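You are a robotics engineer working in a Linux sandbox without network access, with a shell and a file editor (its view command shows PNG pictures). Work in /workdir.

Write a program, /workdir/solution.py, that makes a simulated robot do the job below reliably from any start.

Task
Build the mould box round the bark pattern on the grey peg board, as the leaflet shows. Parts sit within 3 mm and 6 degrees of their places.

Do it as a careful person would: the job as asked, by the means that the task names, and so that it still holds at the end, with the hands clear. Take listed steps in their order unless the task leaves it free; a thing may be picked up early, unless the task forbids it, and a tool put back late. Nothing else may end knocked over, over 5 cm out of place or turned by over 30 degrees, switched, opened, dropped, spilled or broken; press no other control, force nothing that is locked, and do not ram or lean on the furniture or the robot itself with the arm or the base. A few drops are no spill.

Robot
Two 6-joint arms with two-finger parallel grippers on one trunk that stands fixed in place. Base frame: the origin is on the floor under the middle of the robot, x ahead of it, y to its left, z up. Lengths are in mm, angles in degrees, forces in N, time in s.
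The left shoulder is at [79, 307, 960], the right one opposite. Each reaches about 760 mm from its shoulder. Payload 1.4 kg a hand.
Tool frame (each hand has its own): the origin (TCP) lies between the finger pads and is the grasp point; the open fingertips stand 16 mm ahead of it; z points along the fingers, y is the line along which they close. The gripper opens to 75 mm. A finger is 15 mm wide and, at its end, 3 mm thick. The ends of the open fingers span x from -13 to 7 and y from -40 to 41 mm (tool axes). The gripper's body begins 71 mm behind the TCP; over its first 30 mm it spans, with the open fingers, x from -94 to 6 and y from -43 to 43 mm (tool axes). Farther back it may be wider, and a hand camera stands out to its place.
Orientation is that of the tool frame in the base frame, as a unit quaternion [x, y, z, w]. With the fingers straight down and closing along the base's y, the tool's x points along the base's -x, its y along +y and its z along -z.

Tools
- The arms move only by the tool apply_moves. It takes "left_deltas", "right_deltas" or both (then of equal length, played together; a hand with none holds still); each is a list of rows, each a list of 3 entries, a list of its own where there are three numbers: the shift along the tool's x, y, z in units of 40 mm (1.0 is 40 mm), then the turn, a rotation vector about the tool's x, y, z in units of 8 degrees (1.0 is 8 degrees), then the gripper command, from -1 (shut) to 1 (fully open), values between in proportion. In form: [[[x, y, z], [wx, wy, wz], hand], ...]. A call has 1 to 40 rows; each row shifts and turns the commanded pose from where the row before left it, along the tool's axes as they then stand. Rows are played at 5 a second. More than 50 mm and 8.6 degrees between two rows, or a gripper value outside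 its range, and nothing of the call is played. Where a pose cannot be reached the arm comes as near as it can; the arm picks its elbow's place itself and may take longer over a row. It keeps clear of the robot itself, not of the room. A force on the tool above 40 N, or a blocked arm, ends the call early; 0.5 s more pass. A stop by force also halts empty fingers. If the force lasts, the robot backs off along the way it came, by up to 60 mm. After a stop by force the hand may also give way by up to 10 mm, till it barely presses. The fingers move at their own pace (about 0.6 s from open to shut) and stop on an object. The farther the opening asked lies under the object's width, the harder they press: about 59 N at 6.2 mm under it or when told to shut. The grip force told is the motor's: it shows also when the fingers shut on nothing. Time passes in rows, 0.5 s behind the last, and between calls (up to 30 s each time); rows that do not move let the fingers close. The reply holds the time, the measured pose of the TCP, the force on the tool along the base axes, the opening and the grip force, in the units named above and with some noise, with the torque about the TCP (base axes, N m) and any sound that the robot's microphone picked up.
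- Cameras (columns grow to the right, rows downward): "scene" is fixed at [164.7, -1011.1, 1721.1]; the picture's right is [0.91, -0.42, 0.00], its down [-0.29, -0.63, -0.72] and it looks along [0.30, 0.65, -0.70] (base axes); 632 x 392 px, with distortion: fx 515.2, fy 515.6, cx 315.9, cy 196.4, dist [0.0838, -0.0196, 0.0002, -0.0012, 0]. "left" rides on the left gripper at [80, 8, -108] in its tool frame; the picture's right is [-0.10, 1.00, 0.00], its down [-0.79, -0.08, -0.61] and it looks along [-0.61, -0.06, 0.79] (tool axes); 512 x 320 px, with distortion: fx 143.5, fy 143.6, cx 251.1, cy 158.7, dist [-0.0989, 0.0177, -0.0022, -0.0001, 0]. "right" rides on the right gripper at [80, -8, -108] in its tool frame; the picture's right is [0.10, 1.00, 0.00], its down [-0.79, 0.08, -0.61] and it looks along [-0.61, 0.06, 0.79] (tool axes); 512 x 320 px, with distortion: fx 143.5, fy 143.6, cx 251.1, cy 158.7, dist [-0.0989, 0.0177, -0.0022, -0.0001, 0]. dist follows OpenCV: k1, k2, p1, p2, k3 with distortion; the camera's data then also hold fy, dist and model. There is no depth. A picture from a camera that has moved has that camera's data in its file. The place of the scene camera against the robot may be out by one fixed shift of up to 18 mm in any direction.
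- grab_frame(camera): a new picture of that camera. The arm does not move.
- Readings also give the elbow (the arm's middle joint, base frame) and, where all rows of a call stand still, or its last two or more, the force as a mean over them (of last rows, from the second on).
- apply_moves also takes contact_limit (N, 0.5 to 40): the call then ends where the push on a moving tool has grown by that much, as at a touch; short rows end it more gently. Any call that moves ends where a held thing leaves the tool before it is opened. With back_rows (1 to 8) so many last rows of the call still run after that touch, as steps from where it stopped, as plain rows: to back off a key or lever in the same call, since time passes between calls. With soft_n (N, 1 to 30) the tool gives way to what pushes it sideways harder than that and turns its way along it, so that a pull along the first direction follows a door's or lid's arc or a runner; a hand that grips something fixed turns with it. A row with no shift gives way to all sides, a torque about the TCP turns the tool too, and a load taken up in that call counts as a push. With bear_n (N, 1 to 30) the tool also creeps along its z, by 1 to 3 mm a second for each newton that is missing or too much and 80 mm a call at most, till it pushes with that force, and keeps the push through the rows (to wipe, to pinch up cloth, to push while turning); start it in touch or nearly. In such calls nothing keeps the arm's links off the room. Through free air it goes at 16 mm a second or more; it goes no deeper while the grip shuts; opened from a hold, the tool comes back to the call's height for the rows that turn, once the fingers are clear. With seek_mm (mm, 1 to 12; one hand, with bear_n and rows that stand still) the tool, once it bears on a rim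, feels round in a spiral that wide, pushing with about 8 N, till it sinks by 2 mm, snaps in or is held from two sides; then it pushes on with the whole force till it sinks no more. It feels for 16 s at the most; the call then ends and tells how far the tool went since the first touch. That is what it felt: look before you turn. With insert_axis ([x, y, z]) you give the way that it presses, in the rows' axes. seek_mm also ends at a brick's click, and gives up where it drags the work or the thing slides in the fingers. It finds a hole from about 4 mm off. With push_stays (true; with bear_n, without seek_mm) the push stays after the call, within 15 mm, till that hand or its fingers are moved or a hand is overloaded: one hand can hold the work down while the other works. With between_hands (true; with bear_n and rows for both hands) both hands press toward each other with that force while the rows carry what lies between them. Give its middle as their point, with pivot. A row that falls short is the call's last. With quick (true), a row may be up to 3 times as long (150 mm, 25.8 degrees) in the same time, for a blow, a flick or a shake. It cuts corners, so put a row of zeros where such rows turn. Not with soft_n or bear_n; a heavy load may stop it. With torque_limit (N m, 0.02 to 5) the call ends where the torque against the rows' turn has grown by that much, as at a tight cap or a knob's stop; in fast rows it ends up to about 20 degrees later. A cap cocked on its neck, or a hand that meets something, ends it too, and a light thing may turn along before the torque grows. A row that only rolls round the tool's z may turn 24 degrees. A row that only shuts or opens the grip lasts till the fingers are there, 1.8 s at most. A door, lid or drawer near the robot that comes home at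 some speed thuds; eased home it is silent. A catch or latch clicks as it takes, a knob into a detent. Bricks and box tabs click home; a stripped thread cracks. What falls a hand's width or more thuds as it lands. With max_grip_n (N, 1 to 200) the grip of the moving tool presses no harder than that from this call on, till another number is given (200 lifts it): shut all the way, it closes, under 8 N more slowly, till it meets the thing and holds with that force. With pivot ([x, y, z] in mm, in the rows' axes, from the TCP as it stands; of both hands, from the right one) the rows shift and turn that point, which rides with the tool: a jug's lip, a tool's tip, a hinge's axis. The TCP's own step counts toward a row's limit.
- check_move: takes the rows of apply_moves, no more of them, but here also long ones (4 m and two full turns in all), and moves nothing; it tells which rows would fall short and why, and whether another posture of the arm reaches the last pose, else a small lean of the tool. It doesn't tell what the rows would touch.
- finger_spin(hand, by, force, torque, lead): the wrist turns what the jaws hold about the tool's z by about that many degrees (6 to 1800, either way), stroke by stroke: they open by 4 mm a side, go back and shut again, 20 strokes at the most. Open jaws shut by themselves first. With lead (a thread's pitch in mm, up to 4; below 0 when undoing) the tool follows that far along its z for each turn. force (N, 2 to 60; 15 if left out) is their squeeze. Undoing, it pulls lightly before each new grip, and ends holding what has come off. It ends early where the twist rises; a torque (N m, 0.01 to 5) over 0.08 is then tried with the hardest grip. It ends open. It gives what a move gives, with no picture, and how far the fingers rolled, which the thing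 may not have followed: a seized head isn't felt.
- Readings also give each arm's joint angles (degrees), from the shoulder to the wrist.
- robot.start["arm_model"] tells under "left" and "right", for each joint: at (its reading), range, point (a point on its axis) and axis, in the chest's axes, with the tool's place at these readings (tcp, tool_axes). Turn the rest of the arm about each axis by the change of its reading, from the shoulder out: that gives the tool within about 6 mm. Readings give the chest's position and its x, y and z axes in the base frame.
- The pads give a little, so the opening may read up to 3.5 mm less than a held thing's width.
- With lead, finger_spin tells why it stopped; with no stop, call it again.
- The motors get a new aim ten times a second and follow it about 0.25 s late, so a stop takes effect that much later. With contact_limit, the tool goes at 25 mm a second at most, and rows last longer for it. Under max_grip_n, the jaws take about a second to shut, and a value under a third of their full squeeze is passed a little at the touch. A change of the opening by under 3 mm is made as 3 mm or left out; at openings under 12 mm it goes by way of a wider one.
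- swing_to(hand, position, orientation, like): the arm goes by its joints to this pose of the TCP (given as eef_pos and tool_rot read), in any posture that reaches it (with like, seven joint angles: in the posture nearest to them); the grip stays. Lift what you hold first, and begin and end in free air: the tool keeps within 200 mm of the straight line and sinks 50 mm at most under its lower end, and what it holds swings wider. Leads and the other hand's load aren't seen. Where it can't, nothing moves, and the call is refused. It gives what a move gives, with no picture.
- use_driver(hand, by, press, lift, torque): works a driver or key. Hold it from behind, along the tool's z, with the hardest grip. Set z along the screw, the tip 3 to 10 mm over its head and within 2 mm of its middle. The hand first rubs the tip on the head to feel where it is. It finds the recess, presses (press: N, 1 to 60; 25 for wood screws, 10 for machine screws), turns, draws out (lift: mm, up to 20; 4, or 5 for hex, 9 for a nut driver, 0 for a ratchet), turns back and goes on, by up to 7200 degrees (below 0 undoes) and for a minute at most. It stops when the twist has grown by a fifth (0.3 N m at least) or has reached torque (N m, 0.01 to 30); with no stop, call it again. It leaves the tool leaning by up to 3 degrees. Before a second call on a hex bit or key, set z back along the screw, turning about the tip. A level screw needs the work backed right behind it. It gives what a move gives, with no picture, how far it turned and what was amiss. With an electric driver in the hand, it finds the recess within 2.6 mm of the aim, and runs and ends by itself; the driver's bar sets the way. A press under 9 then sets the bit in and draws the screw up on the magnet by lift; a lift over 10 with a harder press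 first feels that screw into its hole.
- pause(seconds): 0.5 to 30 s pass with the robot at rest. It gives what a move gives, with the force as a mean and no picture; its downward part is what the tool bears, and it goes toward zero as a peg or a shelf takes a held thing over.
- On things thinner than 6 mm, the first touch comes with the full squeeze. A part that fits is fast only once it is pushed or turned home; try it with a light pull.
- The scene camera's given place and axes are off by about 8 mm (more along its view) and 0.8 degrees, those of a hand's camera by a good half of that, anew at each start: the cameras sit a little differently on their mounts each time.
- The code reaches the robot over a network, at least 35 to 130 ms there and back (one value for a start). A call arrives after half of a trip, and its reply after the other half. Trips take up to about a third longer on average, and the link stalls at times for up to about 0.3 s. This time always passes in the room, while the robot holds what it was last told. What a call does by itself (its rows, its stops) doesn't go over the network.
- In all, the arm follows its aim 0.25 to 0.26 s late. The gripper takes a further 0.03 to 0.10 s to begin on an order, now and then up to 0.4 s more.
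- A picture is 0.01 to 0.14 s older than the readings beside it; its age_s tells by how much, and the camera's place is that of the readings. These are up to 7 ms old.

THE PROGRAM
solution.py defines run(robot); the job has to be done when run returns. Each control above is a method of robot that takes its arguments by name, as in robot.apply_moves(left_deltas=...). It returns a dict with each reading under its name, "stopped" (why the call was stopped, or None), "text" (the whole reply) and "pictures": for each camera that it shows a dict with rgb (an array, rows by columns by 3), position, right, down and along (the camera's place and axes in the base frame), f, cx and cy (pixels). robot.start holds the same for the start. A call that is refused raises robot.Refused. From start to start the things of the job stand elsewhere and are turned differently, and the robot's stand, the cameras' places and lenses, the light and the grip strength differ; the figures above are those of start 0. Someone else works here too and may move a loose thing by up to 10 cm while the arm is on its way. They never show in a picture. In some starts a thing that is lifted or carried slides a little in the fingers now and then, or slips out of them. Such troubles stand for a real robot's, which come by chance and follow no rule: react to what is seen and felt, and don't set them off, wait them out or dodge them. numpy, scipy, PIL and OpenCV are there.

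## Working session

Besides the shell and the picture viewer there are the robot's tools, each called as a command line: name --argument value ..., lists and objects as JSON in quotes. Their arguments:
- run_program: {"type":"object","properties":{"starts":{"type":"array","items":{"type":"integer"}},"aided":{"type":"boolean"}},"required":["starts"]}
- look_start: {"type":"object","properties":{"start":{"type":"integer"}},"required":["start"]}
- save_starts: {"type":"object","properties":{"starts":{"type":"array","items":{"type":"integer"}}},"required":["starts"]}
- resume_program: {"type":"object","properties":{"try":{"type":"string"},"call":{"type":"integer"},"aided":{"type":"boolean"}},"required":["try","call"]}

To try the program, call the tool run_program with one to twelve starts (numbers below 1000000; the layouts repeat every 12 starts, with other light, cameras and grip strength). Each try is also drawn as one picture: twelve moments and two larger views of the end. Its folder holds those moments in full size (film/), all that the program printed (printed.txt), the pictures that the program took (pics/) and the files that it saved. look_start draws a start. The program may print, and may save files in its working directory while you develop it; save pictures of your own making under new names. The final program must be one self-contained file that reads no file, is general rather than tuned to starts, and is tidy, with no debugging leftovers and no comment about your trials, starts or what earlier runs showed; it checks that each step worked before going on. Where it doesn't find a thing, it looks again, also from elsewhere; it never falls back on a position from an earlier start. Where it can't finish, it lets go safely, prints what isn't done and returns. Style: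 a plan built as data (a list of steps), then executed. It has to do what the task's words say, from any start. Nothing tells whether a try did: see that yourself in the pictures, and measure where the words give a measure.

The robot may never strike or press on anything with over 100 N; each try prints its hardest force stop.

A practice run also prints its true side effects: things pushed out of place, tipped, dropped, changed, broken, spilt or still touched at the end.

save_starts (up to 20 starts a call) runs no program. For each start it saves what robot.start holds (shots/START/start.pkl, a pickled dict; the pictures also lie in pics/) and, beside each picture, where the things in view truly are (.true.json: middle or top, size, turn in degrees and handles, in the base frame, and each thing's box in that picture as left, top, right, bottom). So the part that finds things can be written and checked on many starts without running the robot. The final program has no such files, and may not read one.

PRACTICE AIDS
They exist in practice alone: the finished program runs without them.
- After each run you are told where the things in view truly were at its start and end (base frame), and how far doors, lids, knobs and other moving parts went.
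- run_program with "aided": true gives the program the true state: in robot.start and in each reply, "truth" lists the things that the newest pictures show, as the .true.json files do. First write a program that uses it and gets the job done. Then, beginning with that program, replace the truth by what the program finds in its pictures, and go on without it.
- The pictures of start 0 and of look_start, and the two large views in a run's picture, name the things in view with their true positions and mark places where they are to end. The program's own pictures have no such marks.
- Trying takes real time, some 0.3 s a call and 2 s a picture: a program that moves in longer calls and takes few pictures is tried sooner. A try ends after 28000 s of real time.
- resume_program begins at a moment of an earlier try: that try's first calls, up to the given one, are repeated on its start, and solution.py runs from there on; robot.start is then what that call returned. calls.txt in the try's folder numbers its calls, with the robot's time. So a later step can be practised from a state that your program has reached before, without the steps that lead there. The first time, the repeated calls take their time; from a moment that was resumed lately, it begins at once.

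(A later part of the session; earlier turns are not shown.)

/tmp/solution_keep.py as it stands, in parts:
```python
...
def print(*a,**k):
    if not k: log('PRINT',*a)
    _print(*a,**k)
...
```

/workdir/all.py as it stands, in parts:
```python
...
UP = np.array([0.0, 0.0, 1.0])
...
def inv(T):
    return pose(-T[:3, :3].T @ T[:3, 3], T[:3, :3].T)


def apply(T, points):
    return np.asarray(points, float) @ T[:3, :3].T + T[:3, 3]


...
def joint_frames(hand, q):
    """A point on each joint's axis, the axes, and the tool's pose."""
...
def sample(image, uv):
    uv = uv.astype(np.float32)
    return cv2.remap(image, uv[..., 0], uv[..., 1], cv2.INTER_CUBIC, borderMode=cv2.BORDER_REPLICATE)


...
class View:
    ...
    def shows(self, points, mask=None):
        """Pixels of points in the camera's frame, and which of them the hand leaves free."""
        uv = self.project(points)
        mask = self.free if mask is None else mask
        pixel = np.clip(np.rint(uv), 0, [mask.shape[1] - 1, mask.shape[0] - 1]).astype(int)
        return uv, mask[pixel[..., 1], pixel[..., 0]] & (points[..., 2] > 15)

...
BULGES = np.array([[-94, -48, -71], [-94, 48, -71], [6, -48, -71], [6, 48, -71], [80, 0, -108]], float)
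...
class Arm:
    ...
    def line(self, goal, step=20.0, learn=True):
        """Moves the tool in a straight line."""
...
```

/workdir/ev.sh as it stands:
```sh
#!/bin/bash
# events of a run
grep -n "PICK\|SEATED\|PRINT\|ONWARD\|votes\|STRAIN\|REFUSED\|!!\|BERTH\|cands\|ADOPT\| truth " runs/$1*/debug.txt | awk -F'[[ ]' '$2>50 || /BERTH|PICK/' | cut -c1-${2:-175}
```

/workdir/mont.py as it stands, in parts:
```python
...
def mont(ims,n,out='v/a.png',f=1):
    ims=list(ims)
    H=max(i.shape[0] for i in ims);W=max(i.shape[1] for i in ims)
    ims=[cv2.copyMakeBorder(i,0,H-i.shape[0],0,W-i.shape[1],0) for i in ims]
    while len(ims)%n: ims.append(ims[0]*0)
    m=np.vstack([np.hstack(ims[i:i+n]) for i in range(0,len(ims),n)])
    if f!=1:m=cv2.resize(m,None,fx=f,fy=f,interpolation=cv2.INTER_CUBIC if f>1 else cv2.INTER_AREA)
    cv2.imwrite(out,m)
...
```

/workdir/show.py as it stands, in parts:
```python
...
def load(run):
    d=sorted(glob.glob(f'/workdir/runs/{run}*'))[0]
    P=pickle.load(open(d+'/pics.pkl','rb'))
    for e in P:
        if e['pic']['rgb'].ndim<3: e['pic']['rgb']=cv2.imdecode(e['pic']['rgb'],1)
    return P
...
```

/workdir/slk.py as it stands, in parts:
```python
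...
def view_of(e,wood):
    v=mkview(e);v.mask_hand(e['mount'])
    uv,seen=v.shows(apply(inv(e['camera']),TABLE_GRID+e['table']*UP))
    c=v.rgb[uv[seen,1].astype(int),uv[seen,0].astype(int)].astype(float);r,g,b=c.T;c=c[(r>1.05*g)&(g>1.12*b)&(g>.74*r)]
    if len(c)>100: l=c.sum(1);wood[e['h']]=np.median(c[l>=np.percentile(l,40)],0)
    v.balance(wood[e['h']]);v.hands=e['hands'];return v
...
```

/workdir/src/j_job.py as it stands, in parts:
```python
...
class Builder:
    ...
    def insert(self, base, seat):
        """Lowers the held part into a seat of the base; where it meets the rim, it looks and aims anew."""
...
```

run_program --starts '[4,16,38,42,45,48]' --aided true

```text
start 4: the program ran to its end; ended at 1409 s after 1018 calls; force stops 0; side effects: none; picture: runs/022_start4/film.png
truly, at the start (base frame, mm): peg board middle [627.0, 35.0, 762.0], turned 5.0 degrees; corner post middle [640.0, -259.0, 773.0], turned 49.0 degrees; corner post middle [467.0, -7.0, 773.0], turned 67.0 degrees; corner post middle [521.0, -331.0, 773.0], turned 121.0 degrees; corner post middle [752.0, -262.0, 773.0], turned -56.0 degrees; long mould wall middle [586.0, 332.0, 777.0], turned -25.0 degrees; notched mould wall middle [565.0, 287.0, 777.0], turned -25.0 degrees; long mould wall middle [544.0, 241.0, 777.0], turned -25.0 degrees; notched mould wall middle [523.0, 196.0, 777.0], turned -25.0 degrees; bark pattern middle [388.0, 286.0, 749.0], turned 76.0 degrees; wooden bridge middle [667.0, -92.0, 750.0], turned 178.0 degrees; sprue pin middle [553.0, -174.0, 774.0], turned -82.0 degrees; vent pin middle [416.0, -152.0, 779.0], turned -85.0 degrees; air filter middle [466.0, 565.0, 896.0], turned -90.0 degrees; silicone beaker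 middle [466.0, 640.0, 918.0], turned -90.0 degrees; small slotted disc middle [486.0, -515.0, 752.0], turned -73.0 degrees
truly, at the end (base frame, mm): peg board middle [587.0, 54.0, 762.0], turned 31.0 degrees; corner post middle [553.0, -25.0, 795.0], turned 31.0 degrees; corner post middle [673.0, 47.0, 795.0], turned 121.0 degrees; corner post middle [621.0, 133.0, 795.0], turned -150.0 degrees; corner post middle [502.0, 61.0, 795.0], turned -57.0 degrees; long mould wall middle [562.0, 97.0, 793.0], turned 31.0 degrees; notched mould wall middle [647.0, 89.0, 793.0], turned -59.0 degrees; long mould wall middle [613.0, 11.0, 793.0], turned -149.0 degrees; notched mould wall middle [528.0, 17.0, 793.0], turned -59.0 degrees; bark pattern middle [588.0, 54.0, 771.0], turned 31.0 degrees; wooden bridge middle [588.0, 53.0, 820.0], turned -149.0 degrees; sprue pin middle [607.0, 64.0, 814.0], turned -6.0 degrees; vent pin middle [567.0, 40.0, 814.0], turned -22.0 degrees; air filter middle [466.0, 565.0, 896.0], turned -90.0 degrees; silicone beaker middle [466.0, 640.0, 918.0], turned -90.0 degrees; small slotted disc middle [486.0, -515.0, 752.0], turned -73.0 degrees
Trying again: the post is not where it was.
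Trying again: the post is not where it was.
Trying again: the post is not where it was.
Trying again: the post is not where it was.
The mould box is built.

start 16: the program ran to its end; ended at 1212 s after 953 calls; force stops 0; side effects: none; picture: runs/022_start16/film.png
truly, at the start (base frame, mm): peg board middle [627.0, 35.0, 762.0], turned 5.0 degrees; corner post middle [640.0, -259.0, 773.0], turned 49.0 degrees; corner post middle [467.0, -7.0, 773.0], turned 67.0 degrees; corner post middle [521.0, -331.0, 773.0], turned 121.0 degrees; corner post middle [752.0, -262.0, 773.0], turned -56.0 degrees; long mould wall middle [586.0, 332.0, 777.0], turned -25.0 degrees; notched mould wall middle [565.0, 287.0, 777.0], turned -25.0 degrees; long mould wall middle [544.0, 241.0, 777.0], turned -25.0 degrees; notched mould wall middle [523.0, 196.0, 777.0], turned -25.0 degrees; bark pattern middle [388.0, 286.0, 749.0], turned 76.0 degrees; wooden bridge middle [667.0, -92.0, 750.0], turned 178.0 degrees; sprue pin middle [553.0, -174.0, 774.0], turned -82.0 degrees; vent pin middle [416.0, -152.0, 779.0], turned -85.0 degrees; air filter middle [466.0, 565.0, 896.0], turned -90.0 degrees; silicone beaker middle [466.0, 640.0, 918.0], turned -90.0 degrees; small slotted disc middle [486.0, -515.0, 752.0], turned -73.0 degrees
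truly, at the end (base frame, mm): peg board middle [586.0, 58.0, 762.0], turned 31.0 degrees; corner post middle [552.0, -21.0, 795.0], turned 29.0 degrees; corner post middle [672.0, 50.0, 795.0], turned 121.0 degrees; corner post middle [621.0, 136.0, 795.0], turned -150.0 degrees; corner post middle [501.0, 65.0, 795.0], turned -58.0 degrees; long mould wall middle [562.0, 101.0, 793.0], turned 31.0 degrees; notched mould wall middle [646.0, 93.0, 793.0], turned -59.0 degrees; long mould wall middle [613.0, 15.0, 793.0], turned -149.0 degrees; notched mould wall middle [527.0, 23.0, 793.0], turned -59.0 degrees; bark pattern middle [587.0, 57.0, 771.0], turned 31.0 degrees; wooden bridge middle [588.0, 58.0, 820.0], turned -149.0 degrees; sprue pin middle [608.0, 70.0, 814.0], turned -8.0 degrees; vent pin middle [568.0, 46.0, 814.0], turned -67.0 degrees; air filter middle [466.0, 565.0, 896.0], turned -90.0 degrees; silicone beaker middle [466.0, 640.0, 918.0], turned -90.0 degrees; small slotted disc middle [486.0, -515.0, 752.0], turned -73.0 degrees
The mould box is built.

start 38: the program ran to its end; ended at 517 s after 372 calls; force stops 0; side effects: none; picture: runs/022_start38/film.png
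truly, at the start (base frame, mm): peg board middle [523.0, 39.0, 762.0], turned 176.0 degrees; corner post middle [565.0, -116.0, 773.0], turned 34.0 degrees; corner post middle [438.0, -215.0, 773.0], turned 77.0 degrees; corner post middle [432.0, -270.0, 773.0], turned 6.0 degrees; corner post middle [686.0, -115.0, 773.0], turned -30.0 degrees; long mould wall middle [628.0, 363.0, 777.0], turned -24.0 degrees; notched mould wall middle [607.0, 317.0, 777.0], turned -24.0 degrees; long mould wall middle [586.0, 272.0, 777.0], turned -24.0 degrees; notched mould wall middle [566.0, 226.0, 777.0], turned -24.0 degrees; bark pattern middle [401.0, 202.0, 749.0], turned -30.0 degrees; wooden bridge middle [354.0, -262.0, 750.0], turned 67.0 degrees; sprue pin middle [693.0, -214.0, 774.0], turned 131.0 degrees; vent pin middle [550.0, -252.0, 779.0], turned -79.0 degrees; silicone beaker middle [416.0, 640.0, 918.0], turned -90.0 degrees; small slotted disc middle [436.0, -515.0, 752.0], turned -73.0 degrees; large slotted disc middle [441.0, -645.0, 752.0], turned -90.0 degrees
truly, at the end (base frame, mm): peg board middle [487.0, 60.0, 762.0], turned -170.0 degrees; corner post middle [426.0, -1.0, 795.0], turned 10.0 degrees; corner post middle [548.0, 121.0, 795.0], turned -170.0 degrees; corner post middle [564.0, 22.0, 795.0], turned 99.0 degrees; corner post middle [686.0, -115.0, 773.0], turned -30.0 degrees; long mould wall middle [628.0, 363.0, 777.0], turned -24.0 degrees; notched mould wall middle [607.0, 317.0, 777.0], turned -24.0 degrees; long mould wall middle [586.0, 272.0, 777.0], turned -24.0 degrees; notched mould wall middle [566.0, 226.0, 777.0], turned -24.0 degrees; bark pattern middle [487.0, 60.0, 771.0], turned 9.0 degrees; wooden bridge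 middle [354.0, -262.0, 750.0], turned 67.0 degrees; sprue pin middle [693.0, -214.0, 774.0], turned 131.0 degrees; vent pin middle [550.0, -252.0, 779.0], turned -79.0 degrees; air filter middle [416.0, 565.0, 896.0], turned -90.0 degrees; small slotted disc middle [436.0, -515.0, 752.0], turned -73.0 degrees; silicone beaker middle [416.0, 640.0, 918.0], turned -90.0 degrees
Trying again: the post is not where it was.
Stopping: no hand has a way to go on.
Not done: set the four posts on their pegs; slide the notched walls into the grooves; slide the long walls into the grooves; lay the bridge in the notches; put the sprue pin in the red hole; put the vent pin in the yellow hole; check the box from three sides.

start 42: the program ran to its end; ended at 1162 s after 887 calls; force stops 2, the hardest at 40 N; side effects: none; picture: runs/022_start42/film.png
truly, at the start (base frame, mm): peg board middle [576.0, -49.0, 762.0], turned -77.0 degrees; corner post middle [406.0, -212.0, 773.0], turned -150.0 degrees; corner post middle [670.0, -329.0, 773.0], turned -98.0 degrees; corner post middle [410.0, -130.0, 773.0], turned 157.0 degrees; corner post middle [686.0, -413.0, 773.0], turned -132.0 degrees; long mould wall middle [562.0, 268.0, 777.0], turned -9.0 degrees; notched mould wall middle [555.0, 218.0, 777.0], turned -9.0 degrees; long mould wall middle [547.0, 169.0, 777.0], turned -9.0 degrees; notched mould wall middle [540.0, 119.0, 777.0], turned -9.0 degrees; bark pattern middle [538.0, 347.0, 749.0], turned -8.0 degrees; wooden bridge middle [561.0, -431.0, 750.0], turned -8.0 degrees; sprue pin middle [587.0, -240.0, 774.0], turned 104.0 degrees; vent pin middle [490.0, -286.0, 779.0], turned -125.0 degrees; small slotted disc middle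 [486.0, -615.0, 752.0], turned -73.0 degrees; wall rack middle [551.0, 194.0, 750.0], turned -99.0 degrees; air filter middle [465.0, 465.0, 896.0], turned -90.0 degrees
truly, at the end (base frame, mm): peg board middle [532.0, -47.0, 762.0], turned -57.0 degrees; corner post middle [528.0, -133.0, 795.0], turned 32.0 degrees; corner post middle [536.0, 39.0, 795.0], turned -147.0 degrees; corner post middle [612.0, -79.0, 795.0], turned 123.0 degrees; corner post middle [452.0, -15.0, 795.0], turned -58.0 degrees; long mould wall middle [491.0, -74.0, 793.0], turned -57.0 degrees; notched mould wall middle [495.0, 12.0, 793.0], turned 33.0 degrees; long mould wall middle [575.0, -20.0, 793.0], turned -57.0 degrees; notched mould wall middle [571.0, -106.0, 793.0], turned 33.0 degrees; bark pattern middle [533.0, -47.0, 771.0], turned -57.0 degrees; wooden bridge middle [534.0, -47.0, 820.0], turned -57.0 degrees; sprue pin middle [522.0, -28.0, 814.0], turned 86.0 degrees; vent pin middle [547.0, -67.0, 814.0], turned -100.0 degrees; air filter middle [465.0, 465.0, 896.0], turned -90.0 degrees; silicone beaker middle [466.0, 540.0, 918.0], turned -90.0 degrees; blue pump valve middle [555.0, 480.0, 905.0], turned -90.0 degrees
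Trying again: the left arm stopped in row 3 (left hand): the force on the tool passed its limit at 40 N (the readings are from after the stop); the commanded pose is now the measured one.
Trying again: the left arm stopped in row 3 (left hand): the force on the tool passed its limit at 40 N (the readings are from after the stop); the commanded pose is now the measured one.
Trying again: the right arm stopped in row 5 (right hand): the held thing left the tool; the commanded pose is now the measured one.
Trying again: the post has slid in the fingers.
The mould box is built.

start 45: the program ran to its end; ended at 1044 s after 794 calls; force stops 0; side effects: none; picture: runs/022_start45/film.png
truly, at the start (base frame, mm): peg board middle [495.0, -148.0, 762.0], turned -27.0 degrees; corner post middle [364.0, -498.0, 773.0], turned 139.0 degrees; corner post middle [416.0, -557.0, 773.0], turned 21.0 degrees; corner post middle [300.0, -214.0, 773.0], turned -6.0 degrees; corner post middle [595.0, -338.0, 773.0], turned 169.0 degrees; long mould wall middle [589.0, 170.0, 777.0], turned -38.0 degrees; notched mould wall middle [558.0, 131.0, 777.0], turned -38.0 degrees; long mould wall middle [527.0, 92.0, 777.0], turned -38.0 degrees; notched mould wall middle [496.0, 53.0, 777.0], turned -38.0 degrees; bark pattern middle [338.0, 68.0, 749.0], turned -97.0 degrees; wooden bridge middle [287.0, -349.0, 750.0], turned 90.0 degrees; sprue pin middle [322.0, -153.0, 774.0], turned -129.0 degrees; vent pin middle [424.0, -402.0, 779.0], turned -87.0 degrees; silicone beaker middle [365.0, 440.0, 918.0], turned -90.0 degrees; air filter middle [365.0, 365.0, 896.0], turned -90.0 degrees; blue pump valve middle [455.0, 380.0, 905.0], turned -90.0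 degrees
truly, at the end (base frame, mm): peg board middle [495.0, -148.0, 762.0], turned -27.0 degrees; corner post middle [455.0, -72.0, 795.0], turned -117.0 degrees; corner post middle [535.0, -224.0, 795.0], turned 63.0 degrees; corner post middle [410.0, -161.0, 795.0], turned -27.0 degrees; corner post middle [580.0, -135.0, 795.0], turned 153.0 degrees; long mould wall middle [473.0, -193.0, 793.0], turned -27.0 degrees; notched mould wall middle [433.0, -117.0, 793.0], turned -116.0 degrees; long mould wall middle [518.0, -104.0, 793.0], turned -27.0 degrees; notched mould wall middle [558.0, -180.0, 793.0], turned 63.0 degrees; bark pattern middle [494.0, -148.0, 771.0], turned 154.0 degrees; wooden bridge middle [494.0, -148.0, 820.0], turned 153.0 degrees; sprue pin middle [514.0, -158.0, 814.0], turned 160.0 degrees; vent pin middle [472.0, -137.0, 814.0], turned -18.0 degrees; air filter middle [365.0, 365.0, 896.0], turned -90.0 degrees; silicone beaker middle [365.0, 440.0, 918.0], turned -90.0 degrees; blue pump valve middle [455.0, 380.0, 905.0], turned -90.0 degrees
Trying again: the right arm stopped in row 9 (right hand): the held thing left the tool; the commanded pose is now the measured one.
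Trying again: the post has slid in the fingers.
The mould box is built.

start 48: the program ran to its end; ended at 985 s after 725 calls; force stops 0; side effects: none; picture: runs/022_start48/film.png
truly, at the start (base frame, mm): peg board middle [482.0, -165.0, 762.0], turned 96.0 degrees; corner post middle [685.0, -340.0, 773.0], turned -38.0 degrees; corner post middle [657.0, -135.0, 773.0], turned -63.0 degrees; corner post middle [764.0, -420.0, 773.0], turned 170.0 degrees; corner post middle [414.0, -518.0, 773.0], turned -83.0 degrees; long mould wall middle [561.0, 221.0, 777.0], turned -2.0 degrees; notched mould wall middle [559.0, 171.0, 777.0], turned -2.0 degrees; long mould wall middle [558.0, 121.0, 777.0], turned -2.0 degrees; notched mould wall middle [556.0, 71.0, 777.0], turned -2.0 degrees; bark pattern middle [410.0, 51.0, 749.0], turned 124.0 degrees; wooden bridge middle [397.0, -391.0, 750.0], turned 78.0 degrees; sprue pin middle [698.0, -235.0, 774.0], turned 170.0 degrees; vent pin middle [501.0, -403.0, 779.0], turned -109.0 degrees; silicone beaker middle [465.0, 440.0, 918.0], turned -90.0 degrees; air filter middle [465.0, 365.0, 896.0], turned -90.0 degrees; blue pump valve middle [555.0, 380.0, 905.0], turned -90.0 degrees
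truly, at the end (base frame, mm): peg board middle [482.0, -165.0, 762.0], turned 96.0 degrees; corner post middle [440.0, -239.0, 795.0], turned 6.0 degrees; corner post middle [424.0, -101.0, 795.0], turned -84.0 degrees; corner post middle [524.0, -90.0, 795.0], turned -173.0 degrees; corner post middle [539.0, -229.0, 795.0], turned 96.0 degrees; long mould wall middle [432.0, -171.0, 793.0], turned -83.0 degrees; notched mould wall middle [475.0, -95.0, 793.0], turned 6.0 degrees; long mould wall middle [532.0, -160.0, 793.0], turned -84.0 degrees; notched mould wall middle [490.0, -234.0, 793.0], turned 6.0 degrees; bark pattern middle [482.0, -165.0, 771.0], turned 97.0 degrees; wooden bridge middle [483.0, -163.0, 820.0], turned -84.0 degrees; sprue pin middle [481.0, -140.0, 814.0], turned -141.0 degrees; vent pin middle [486.0, -187.0, 814.0], turned -98.0 degrees; air filter middle [465.0, 365.0, 896.0], turned -90.0 degrees; silicone beaker middle [465.0, 440.0, 918.0], turned -90.0 degrees; blue pump valve middle [555.0, 380.0, 905.0], turned -90.0 degrees
Trying again: the pattern does not lie as it seemed to.
Trying again: the pattern has slid in the fingers.
The mould box is built.
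```

```bash
cd /workdir && ./ev.sh 022_start38 200 | grep -v votes; tail -12 runs/022_start38/debug.txt | cut -c1-220; echo; grep -n -B14 -A6 "passed its limit" runs/022_start42/debug.txt | cut -c1-220 | head -70
```

```text
15:[62 75s] ADOPT longW1 [630.1 362.9 745. ] yaw -25 tilt 1
16:[62 75s] ADOPT longW2 [588.  272.4 744.7] yaw -25 tilt 0
17:[62 75s] ADOPT notchedW3 [609.7 318.9 744.7] yaw -25 tilt 1
18:[62 75s] ADOPT notchedW4 [568.7 227.4 745. ] yaw -25 tilt 1
19:[62 75s] ADOPT rack5 [598.8 295.1 738.4] yaw 66 tilt 0
20:[62 75s] ADOPT pattern6 [403.4 202.  738.6] yaw -29 tilt 0
21:[62 75s] ADOPT pin block7 [ 547.5 -223.5  738.6] yaw -78 tilt 0
22:[62 75s] ADOPT bridge8 [ 356.9 -264.2  739. ] yaw 68 tilt 0
23:[62 75s] ADOPT post9 [ 441.5 -216.5  738.7] yaw 78 tilt 0
24:[62 75s] ADOPT post10 [ 568.7 -117.4  738.8] yaw 34 tilt 1
25:[62 75s] ADOPT post11 [ 436.2 -272.5  738.2] yaw 6 tilt 0
26:[62 75s] ADOPT post12 [ 690.3 -114.7  738.5] yaw -29 tilt 0
27:[62 75s] ADOPT sprue13 [ 698.2 -215.5  738. ] yaw -157 tilt 0
28:[62 75s] ADOPT vent14 [ 554.4 -253.6  742.2] yaw -103 tilt 1
29:[62 75s] BERTH [525.6  38.5 738.2] yaw -4 tilt 0 -> [487.5  60.5 738.2] yaw 9 tilt 0
30:[62 75s] PICK board0 left [525.6  38.5 738.2] yaw -4 tilt 0 pitch 25>25 tcp [67.5 50.  42.4] cost 3.8 -> [487.5  60.5 738.2] yaw 9 tilt 0 stage
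75:[113 158s] PICK board0 left [491.2  59.6 739.7] yaw 10 tilt 0 pitch 30>30 tcp [ 67.  -50.   42.2] cost 3.0 -> [487.5  60.5 738.2] yaw 9 tilt 0 stage
123:[165 205s] PICK pattern6 left [403.9 201.8 741.2] yaw -30 tilt 1 pitch 16>15 tcp [-4.1  0.  21.5] cost 1.9 -> [489.1  59.4 762.7] yaw 10 tilt 0 seat
143:[216 263s]   SEATED pattern6 [ 0.7  0.3  1.   0.6 -0.6 -0.5]
144:[216 263s] PICK post11 right [ 435.9 -272.8  740. ] yaw 6 tilt 0 pitch 40>40 tcp [ 0.  0. 36.] cost 4.4 -> [566.6  22.  762. ] yaw 100 tilt 0 seat
157:[263 336s]   SEATED post11 [ 0.1 -0.3  0.7 -0.1  0.1 -0.3]
158:[263 336s] PICK post10 right [ 569. -118.  741.] yaw 34 tilt 1 pitch 25>25 tcp [ 0.  0. 36.] cost 2.0 -> [428.4  -1.2 763.1] yaw 10 tilt 0 seat
171:[308 398s]   SEATED post10 [-0.3  0.1  0.6  0.2  0.4 -0.2]
172:[308 398s] PICK post9 left [ 441.5 -217.   740.6] yaw 78 tilt 0 pitch 55>55 tcp [ 0.  0. 57.] cost 8.9 -> [549.6 120.2 762.6] yaw -170 tilt 0 seat
185:[348 462s]   SEATED post9 [-0.4  0.2  0.5  0.2  0.1  0.3]
186:[348 462s] PICK post12 right [ 690.4 -116.   741.3] yaw -29 tilt 0 pitch 65>65 tcp [ 0.  -5.4 59.5] cost 13.1 -> [411.4  97.2 762.9] yaw -80 tilt 0 seat
187:[355 478s]   SWING STRAINED [ 0.  -1.7  2.5 -2.8 -0.7 -0.2]
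189:[357 479s] PRINT Trying again: the post is not where it was.
193:[370 501s]    cands post [30. 30. 66.] 0.0 1.20 0.48 [ 692.  -113.8  740.5] yaw -30 tilt 0 | 0.85 0.18 [695.1 -80.6 741.1] yaw -32 tilt 0
194:[370 501s]    cands post [30. 30. 66.] 0 1.20 0.48 [ 691.5 -114.6  740.6] yaw -29 tilt 1 | 0.85 0.17 [686.5 -74.6 745.9] yaw -122 tilt 9
195:[370 501s]    cands post [30. 30. 66.] 20 0.79 0.30 [ 792.  -215.6  824.9] yaw 84 tilt 165 | 0.77 0.29 [ 648.6 -123.3  765.5] yaw -28 tilt 4
196:[370 501s]    cands post [66. 30. 30.] 0 1.00 0.28 [740.1  55.7 747.7] yaw -8 tilt 85 | 1.02 0.24 [ 807.1 -164.9  759.9] yaw 109 tilt 95
197:[370 501s]    cands post [66. 30. 30.] 20 0.99 0.30 [ 731.5 -187.9  761.2] yaw -144 tilt 77 | 0.97 0.24 [466.2 -15.9 779.1] yaw -100 tilt 92
198:[370 501s] ADOPT post12 [ 692.8 -114.6  741.3] yaw -29 tilt 0
199:[370 501s]       truth {'centre': [686.0, -115.0, 773.0], 'yaw': -30.0, 'tilt': 0} est centre [ 692.7 -114.5  774.3]
200:[370 501s] PRINT Stopping: no hand has a way to go on.
201:[372 516s] PRINT Not done: set the four posts on their pegs; slide the notched walls into the grooves; slide the long walls into the grooves; lay the bridge in the notches; put the sprue pin in th
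[366 495s]   pic 86 r   
[370 501s]   pic 87 r   
[370 501s]    cands post [30. 30. 66.] 0.0 1.20 0.48 [ 692.  -113.8  740.5] yaw -30 tilt 0 | 0.85 0.18 [695.1 -80.6 741.1] yaw -32 tilt 0
[370 501s]    cands post [30. 30. 66.] 0 1.20 0.48 [ 691.5 -114.6  740.6] yaw -29 tilt 1 | 0.85 0.17 [686.5 -74.6 745.9] yaw -122 tilt 9
[370 501s]    cands post [30. 30. 66.] 20 0.79 0.30 [ 792.  -215.6  824.9] yaw 84 tilt 165 | 0.77 0.29 [ 648.6 -123.3  765.5] yaw -28 tilt 4
[370 501s]    cands post [66. 30. 30.] 0 1.00 0.28 [740.1  55.7 747.7] yaw -8 tilt 85 | 1.02 0.24 [ 807.1 -164.9  759.9] yaw 109 tilt 95
[370 501s]    cands post [66. 30. 30.] 20 0.99 0.30 [ 731.5 -187.9  761.2] yaw -144 tilt 77 | 0.97 0.24 [466.2 -15.9 779.1] yaw -100 tilt 92
[370 501s] ADOPT post12 [ 692.8 -114.6  741.3] yaw -29 tilt 0
[370 501s]       truth {'centre': [686.0, -115.0, 773.0], 'yaw': -30.0, 'tilt': 0} est centre [ 692.7 -114.5  774.3]
[370 501s] PRINT Stopping: no hand has a way to go on.
[372 516s] PRINT Not done: set the four posts on their pegs; slide the notched walls into the grooves; slide the long walls into the grooves; lay the bridge in the notches; put the sprue pin in the red hole; put the vent
[372 516s] END real 773 88 pics

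109-[151 194s]     board [533.2 -44.7 740.4] yaw -57 tilt 0 tool [ 528.  -132.   781.4] yaw -147 tilt 160 [([532.0, -47.0, 762.0], -57.0, 0)]
110-[152 196s]   pressed [ 0.4  0.1 -0.6] lag [-1.2 -0.9  0.6 -0.4  1.6 -1.3] F [-0.7, 4.4, -0.5] open 9.8
111-[154 197s]   pic 40 r board0:0.76   
112-[154 197s]     board [533.3 -44.7 740.3] yaw -57 tilt 0 tool [ 528.  -132.   781.3] yaw -147 tilt 160 [([532.0, -47.0, 762.0], -57.0, 0)]
113-[155 199s]   pressed [0.3 0.7 0.1] lag [-1.2 -0.8  0.7 -0.4  1.7 -1.3] F [3.8, 6.0, 1.0] open 9.8
114-[157 200s]   pic 41 r board0:0.76   
115-[157 200s]     board [533.3 -44.7 740.3] yaw -57 tilt 0 tool [ 528.  -132.1  781.3] yaw -147 tilt 160 [([532.0, -47.0, 762.0], -57.0, 0)]
116-[158 201s]   pressed [0.3 0.7 0. ] lag [-1.2 -0.8  0.8 -0.4  1.7 -1.3] F [4.6, 5.5, -0.1] open 9.8
117-[160 202s]   pic 42 r board0:0.76   
118-[160 202s]     board [533.3 -44.7 740.3] yaw -57 tilt 0 tool [ 528.  -132.1  781.3] yaw -147 tilt 160 [([532.0, -47.0, 762.0], -57.0, 0)]
119-[165 208s]   pic 43 r board0:0.80   
120-[165 208s]     board [533.4 -44.4 740.5] yaw -57 tilt 0 tool [ 527.9 -133.7  853.8] yaw -147 tilt 160 [([532.0, -47.0, 762.0], -57.0, 0)]
121-[165 208s] PICK pattern6 left [537.4 352.  740.8] yaw -7 tilt 0 pitch 30>30 tcp [-8.   0.  21.9] cost 3.1 -> [533.4 -44.4 762.5] yaw -57 tilt 0 seat
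122-[171 217s]   pic 44 l board0:0.79 pattern6:0.73   
123:[172 218s]    !! stopped in row 3 (left hand): the force on the tool passed its limit at 40 N (the readings are from after the stop); the commanded pose is now the measured one []
124:[172 218s] PRINT Trying again: the left arm stopped in row 3 (left hand): the force on the tool passed its limit at 40 N (the readings are from after the stop); the commanded pose is now the measured one.
125-[173 219s] PICK pattern6 left [538.1 351.9 740.9] yaw -7 tilt 0 pitch 30>30 tcp [-8.   0.  21.9] cost 3.1 -> [533.4 -44.2 762.3] yaw -57 tilt 0 seat
126-[178 223s]   pic 45 l board0:0.78 pattern6:0.70   
127-[181 225s]   pic 46 l board0:0.80 pattern6:0.70   
128:[182 227s]    !! stopped in row 3 (left hand): the force on the tool passed its limit at 40 N (the readings are from after the stop); the commanded pose is now the measured one []
129:[182 227s] PRINT Trying again: the left arm stopped in row 3 (left hand): the force on the tool passed its limit at 40 N (the readings are from after the stop); the commanded pose is now the measured one.
130-[183 227s] PICK pattern6 left [538.2 351.9 741. ] yaw -7 tilt 0 pitch 30>30 tcp [-8.   0.  21.9] cost 3.2 -> [533.4 -44.1 762.2] yaw -57 tilt 0 seat
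131-[188 231s]   pic 47 l board0:0.80 pattern6:0.70   
132-[191 234s]   pic 48 l board0:0.72 pattern6:0.63   
133-[192 236s]   settled [-3.4 -0.6 -3.5] rot [ 0.8 -0.1  1.8] STRAINED
134-[193 237s]   hold 51.4 [-2.2 -9.1 -1.5  0.5  1.  -1.3]
135-[196 240s]   pic 49 l board0:0.84 pattern6:0.51  inhand [-3.2  0.1 -0.9  0.4  1.2  0.5] err [-3.3 -1.9 -0.4] tilt 1/2
```

```bash
cd /workdir && cat /tmp/rlA.txt /tmp/rlB.txt | grep -c ok; cat /tmp/rlA.txt /tmp/rlB.txt | grep -v " ok " | cut -c1-260
```

```text
43
6 BAD (626,-41,-8) drag(-43,-11,-26)/7 pL35/5 pR20/2 pR45/5 pR60/10 pR*15>15/15 pR55/7 nR60/11 nL*20>20/11 nR25/2 lL45/6 lL45/6 bridge FAIL([0]|[92]) sR40/5 vent pin FAIL([350]|[106]) 123s
10 BAD (494,-150,25) pR45/6 pR45/6 pR20/2 pR25/2 post FAIL([0]|[343]) nL40/5 nL50/8 lL*20>20/11 lR20/2 lL*20>20/11 lR20/2 bR15/2 sR25/3 vR20/3 50s
12 BAD (448,-129,65) pR25/2 pR35/4 pR40/4 pR50/6 ~sprR*20>20/2 pR55/7 nL30/3 nL40/5 lL35/4 lL*20>20/11 lR20/2 bridge FAIL([0]|[159]) sR15/2 vR15/3 49s
16 BAD (524,-175,14) drag(-22,0,-26)/6 pR15/2 pR20/2 pR25/2 pR10/2 post FAIL([2]|[199]) nL45/7 nL*15>15/11 nR30/3 lL45/6 lL*20>20/11 lR20/2 bridge FAIL([0]|[152]) sR25/3 vR20/3 68s
18 BAD (622,-56,88) drag(-33,9,-26)/4 pL*15>15/11 pR30/3 pR35/3 pL50/7 pR50/6 pR*45>45/13 pL30/2 nL40/6 nL45/6 lL*20>20/11 lR45/6 lL*25>25/11 lR30/3 bR35/4 sR30/4 vent pin FAIL([350]|[106]) 77s
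28 BAD (499,-7,92) pL25/2 pL20/2 pR15/2 pR55/7 post FAIL([0]|[227]) nL25/2 nL40/5 lL20/3 lL45/6 bR25/3 sR30/3 vR20/3 41s
34 BAD (486,-7,-1) pL15/2 pR15/2 pR40/4 pR55/8 post FAIL([0]|[429]) nL25/2 nL50/9 lL20/3 lL30/4 bR20/2 sR20/3 vR25/3 41s
40 BAD (543,23,88) drag(0,0,26)/10 pL25/3 pR40/4 pR20/2 pR25/2 pR45/5 nL25/3 nL*20>20/11 nR30/2 lL25/3 lL40/5 bR*10>10/11 bL30/3 sprue pin FAIL([350]|[255]) vR30/5 65s
46 BAD (612,-161,111) drag(17,-29,26)/6 pR35/4 pR20/2 pR35/3 pR35/5 pR55/8 nR35/4 nR60/10 lL*15>15/11 lR30/3 lR65/12 bR40/5 sR30/4 vent pin FAIL([430]|[75]) 41s
48 BAD (533,10,86) pR30/3 pR15/2 pR30/3 pR*45>45/13 pL15/2 post FAIL([0]|[68]) nL25/2 nL40/5 lL25/3 long wall FAIL([66]|[7]) bR35/5 sR30/3 vR30/5 43s
58 BAD (587,-149,-22) pR25/3 pR15/2 pR*45>45/13 pR25/2 ~sprR*20>20/2 pR*45>45/15 pR30/4 post FAIL([0]|[6]) nL*15>15/11 nR25/2 nL*20>20/18 nR60/10 lL55/8 lL*20>20/11 lR20/2 bR30/6 sR30/4 vR25/3 37s
60 BAD (460,-110,90) pR25/3 pR15/1 pR15/2 pR20/2 pR50/6 nL25/3 nR30/3 lL30/3 lR45/6 bridge FAIL([0]|[279]) sR20/3 vR15/3 32s
5 BAD (365,-96,79) pL15/2 pR15/1 pR25/2 pR35/4 pR35/5 nL25/2 nL30/3 lL20/3 lL30/4 bridge FAIL([0]|[268]) sR15/2 vR15/3 54s
27 BAD (571,-81,110) drag(-43,11,13)/3 pL30/3 pR15/2 pR15/2 pR30/2 pR30/2 nL30/4 nR50/8 lL35/4 lL40/5 bridge FAIL([0]|[82]) sR25/3 vR20/3 67s
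39 BAD (512,-6,77) pR25/3 pR25/2 pR30/2 pR40/4 pR55/7 nL25/2 nL30/4 lL25/3 lL*20>20/13 lR40/4 bridge FAIL([0]|[165]) sR40/5 vR30/4 35s
47 BAD (621,-109,110) drag(-22,38,20)/6 pL45/7 pR20/2 pR25/3 pR35/4 pR50/6 nL*20>20/11 nR30/2 nL*15>15/13 nR40/5 lL45/6 lL55/8 bR*25>25/13 bL35/5 sR35/4 vent pin FAIL([350]|[90]) 66s
51 BAD (570,-132,21) drag(-38,22,26)/4 pL*15>15/9 pR15/2 pR15/2 pR15/2 pR25/2 post FAIL([0]|[32]) nL40/5 nL45/6 lL*20>20/11 lR20/2 lL*20>20/11 lR25/2 bR50/9 sR25/3 vR20/3 40s
```

```bash
cd /workdir && export OMP_NUM_THREADS=1 OPENBLAS_NUM_THREADS=1; grep "PICK pattern" runs/017_start6/debug.txt | cut -c1-200; grep -A4 "PICK pattern" runs/017_start6/debug.txt | grep settled; ls runs/022_start42 runs/022_start42/film | head -40; python3 show.py 022_start42 44 45 46 48; python3 - <<'E'
import sys;sys.path.insert(0,'/workdir')
from show import *
P=load('022_start42')
for i in (44,45,46,47,48,49):
    e=P[i];pts,ax,T=joint_frames('left',e['joints']);print(i,T[:3,3],e['joints'].round(),'cam',e['camera'][:3,3],'wrist',pts[4],'fore',pts[3],apply(T,BULGES).round().tolist())
E
```

```text
[127 182s] PICK pattern6 left [536.6 351.5 740.7] yaw -7 tilt 0 pitch 30>30 tcp [-8.   0.  21.9] cost 3.1 -> [532.8 -44.3 762.5] yaw -57 tilt 0 seat
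[135 196s]   settled [-2.5 -2.2 -4.6] rot [ 1.8 -0.3  0.4] STRAINED
runs/022_start42:
calls.txt
debug.txt
film
film.png
pics
pics.pkl
printed.txt
solution.py

runs/022_start42/film:
00_0s.png
01_38s.png
02_108s.png
03_135s.png
04_191s.png
05_264s.png
06_384s.png
07_533s.png
08_732s.png
09_855s.png
10_1002s.png
11_1162s.png
44 [532.03 345.14 852.81] [ 7. 33. 93. 25.  7. 13.] cam [406.88 377.82 909.77] wrist [ 489.46  351.25 1019.37] fore [ 454.43  347.07 1084.42] [[572.0, 291.0, 961.0], [585.0, 386.0, 961.0], [486.0, 303.0, 912.0], [499.0, 398.0, 912.0], [411.0, 362.0, 908.0]]
45 [534.88 347.41 853.94] [ 7. 33. 93. 25.  7. 13.] cam [409.47 378.25 909.41] wrist [ 490.54  353.04 1020.05] fore [ 454.84  348.64 1084.73] [[574.0, 293.0, 962.0], [587.0, 389.0, 962.0], [488.0, 305.0, 912.0], [501.0, 400.0, 913.0], [413.0, 364.0, 908.0]]
46 [553.18 342.89 839.92] [ 6. 35. 96. 15.  6. 13.] cam [424.31 372.81 887.67] wrist [ 494.79  345.92 1001.7 ] fore [ 453.51  341.56 1062.96] [[583.0, 287.0, 950.0], [596.0, 382.0, 953.0], [501.0, 300.0, 893.0], [515.0, 395.0, 896.0], [427.0, 359.0, 883.0]]
47 [536.1  346.24 851.5 ] [ 7. 34. 93. 24.  7. 13.] cam [410.04 376.96 906.39] wrist [ 491.22  351.59 1017.47] fore [ 455.27  347.29 1082.01] [[575.0, 292.0, 960.0], [588.0, 387.0, 960.0], [489.0, 304.0, 910.0], [502.0, 399.0, 910.0], [414.0, 363.0, 905.0]]
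48 [543.11 334.68 801.54] [ 6. 39. 98. 13.  8. 13.] cam [417.37 368.55 852.72] wrist [493.6  344.08 966.01] fore [ 455.84  340.24 1029.53] [[577.0, 281.0, 912.0], [593.0, 376.0, 911.0], [493.0, 295.0, 859.0], [509.0, 389.0, 858.0], [420.0, 355.0, 851.0]]
49 [529.08 353.64 771.5 ] [ 8. 42. 99. 11.  8. 15.] cam [404.91 386.28 826.17] wrist [486.83 360.68 938.11] fore [ 452.29  355.77 1003.36] [[569.0, 299.0, 880.0], [583.0, 394.0, 879.0], [482.0, 312.0, 831.0], [497.0, 407.0, 830.0], [408.0, 373.0, 827.0]]
```

View /workdir/v/a.png

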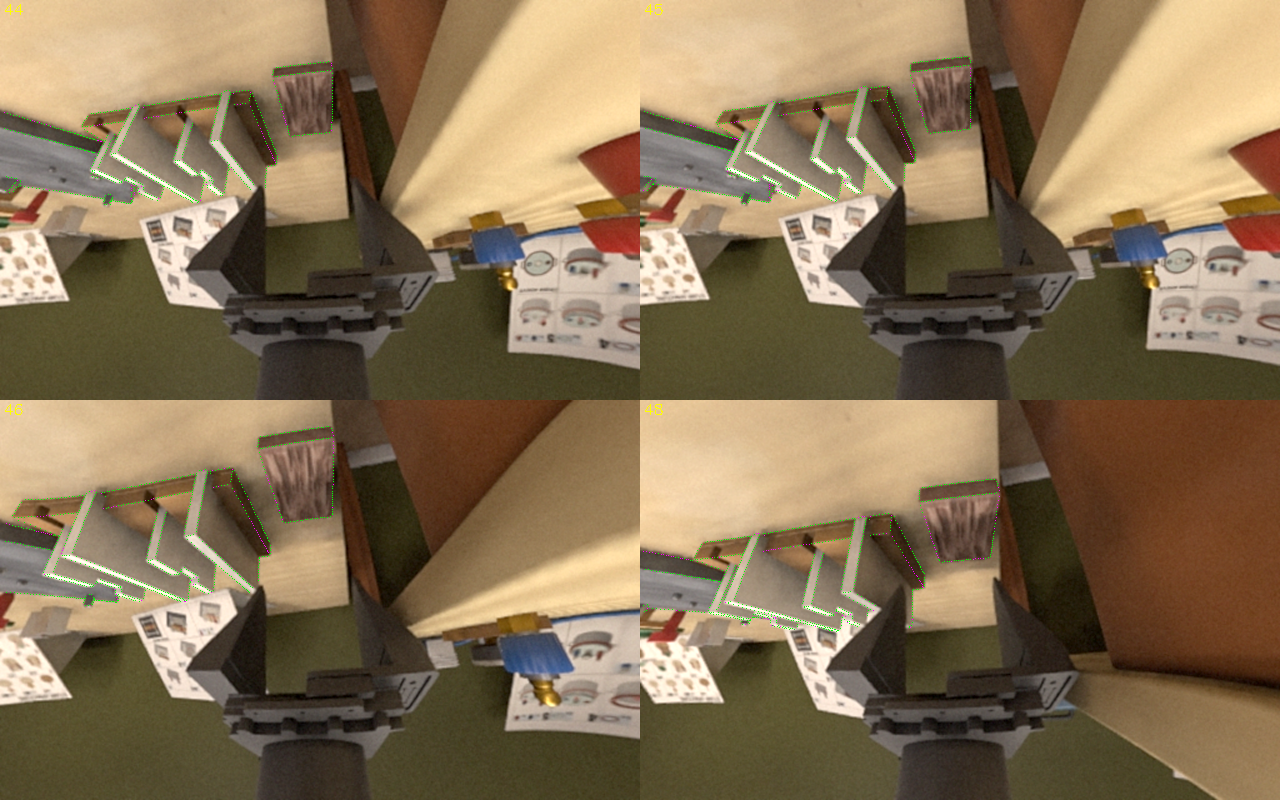

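```bash
cd /workdir && export OMP_NUM_THREADS=1 OPENBLAS_NUM_THREADS=1; python3 show.py 022_start48 8 10 11 12 && cp v/a.png v/b.png && cat > /tmp/edge.py <<'E'
import sys;sys.path.insert(0,'/workdir')
from slk import *
ims=[]
G=np.stack(np.meshgrid(np.arange(860,180,-2.),np.arange(700,0,-2.),[0.],indexing='ij'),-1)[:,:,0]
for run in ('022_start48','022_start42','022_start4'):
    P=load(run+'/' if run.endswith('t4') else run);wood={}
    # cameras as finally calibrated are not stored for the survey: use the stored ones
    for i in (8,10,11,12):
        e=P[i];v=view_of(e,wood);uv,seen=v.shows(apply(inv(e['camera']),G+740*UP));im=sample(v.rgb,uv)[...,::-1]*seen[...,None]
        im=np.ascontiguousarray(im.astype(np.uint8))
        for y in range(100,700,100): cv2.line(im,((700-y)//2,330),((700-y)//2,340),(0,0,255))
        ims.append(lab(im,'%s %d'%(run[-2:],i)))
mont(ims,4)
E
python3 /tmp/edge.py
```

```text
Traceback (most recent call last):
  File "/tmp/edge.py", line 6, in <module>
    P=load(run+'/' if run.endswith('t4') else run);wood={}
  File "/workdir/show.py", line 5, in load
    P=pickle.load(open(d+'/pics.pkl','rb'))
                  ~~~~^^^^^^^^^^^^^^^^^^^^
NotADirectoryError: [Errno 20] Not a directory: '/workdir/runs/022_start4/calls.txt/pics.pkl'
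```

View /workdir/v/b.png

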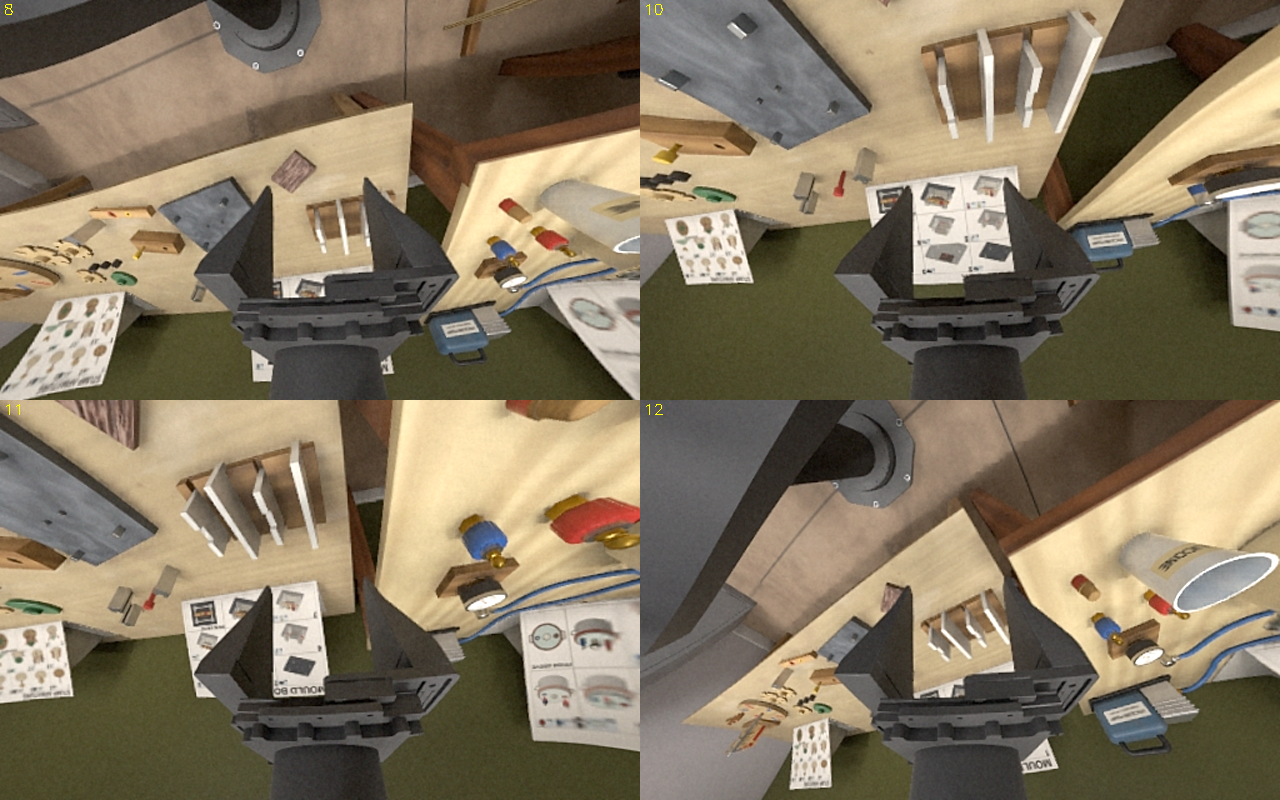

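View /workdir/v/a.png

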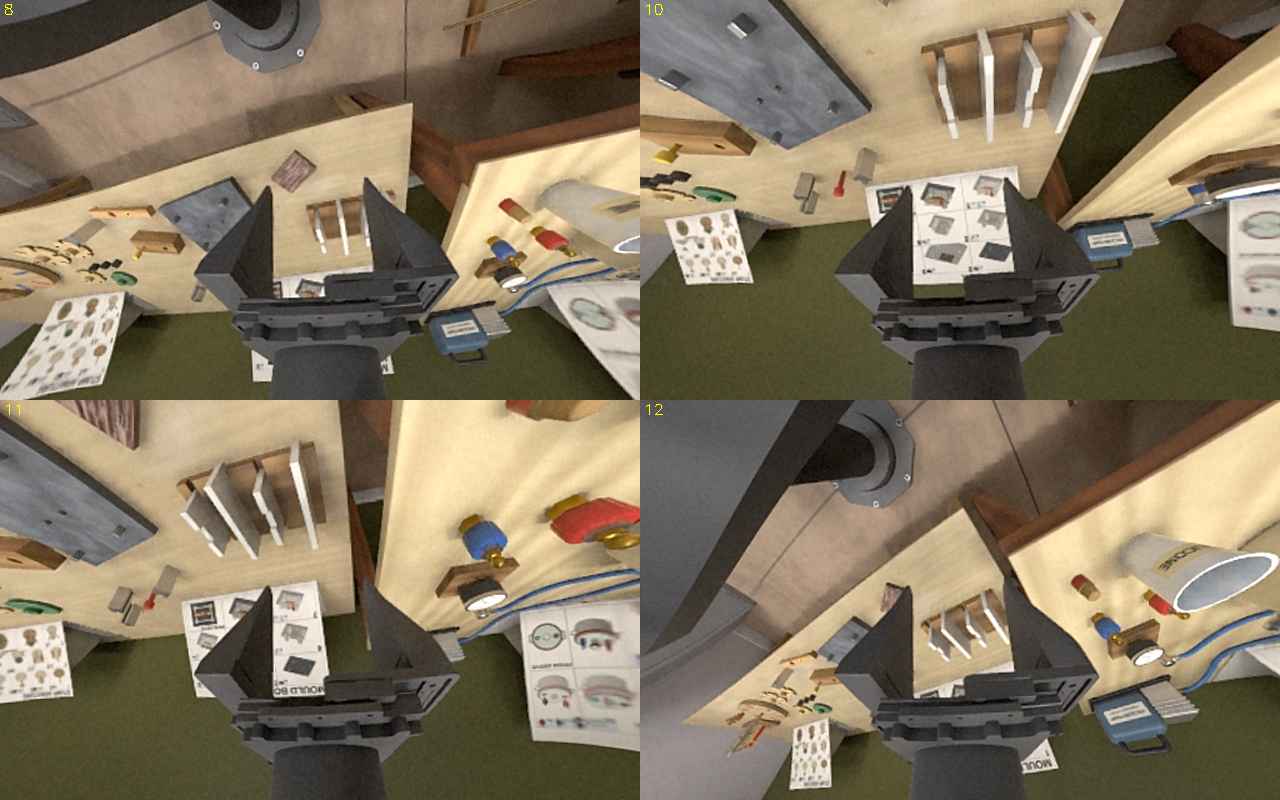

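```bash
cd /workdir && export OMP_NUM_THREADS=1 OPENBLAS_NUM_THREADS=1; sed -i "s#d=sorted(glob.glob(f'/workdir/runs/{run}\*'))\[0\]#d=sorted(glob.glob(f'/workdir/runs/{run}*'),key=len)[0]#" show.py; cat > /tmp/edge.py <<'E'
import sys;sys.path.insert(0,'/workdir')
from slk import *
ims=[]
G=np.stack(np.meshgrid(np.arange(860,180,-2.),np.arange(600,100,-1.25),[0.],indexing='ij'),-1)[:,:,0]
for run in ('022_start48','022_start42','022_start45'):
    P=load(run);wood={};V=[view_of(e,wood) for e in P[:14]]
    L=[i for i,e in enumerate(P) if i>14 and e['h']=='left' and 'camera' in e and e['camera'][1,3]>60]
    L=sorted(L,key=lambda i:-P[i]['camera'][2,3]-.3*P[i]['camera'][1,3]);L=[L[0],L[3]]
    for z in (740,880):
      for i in L:
        e=P[i];v=view_of(e,wood);uv,seen=v.shows(apply(inv(e['camera']),G+z*UP));im=sample(v.rgb,uv)[...,::-1]*seen[...,None]
        im=np.ascontiguousarray(im.astype(np.uint8))
        for y in range(100,600,20): cv2.line(im,(int((600-y)/1.25),0),(int((600-y)/1.25),340 if y%100==0 else 8),(0,0,255))
        ims.append(lab(im,'%s %d z%d cam %s'%(run[-2:],i,z,e['camera'][:3,3].round())))
mont(ims,4)
E
python3 /tmp/edge.py
```

```text
(no output)
```

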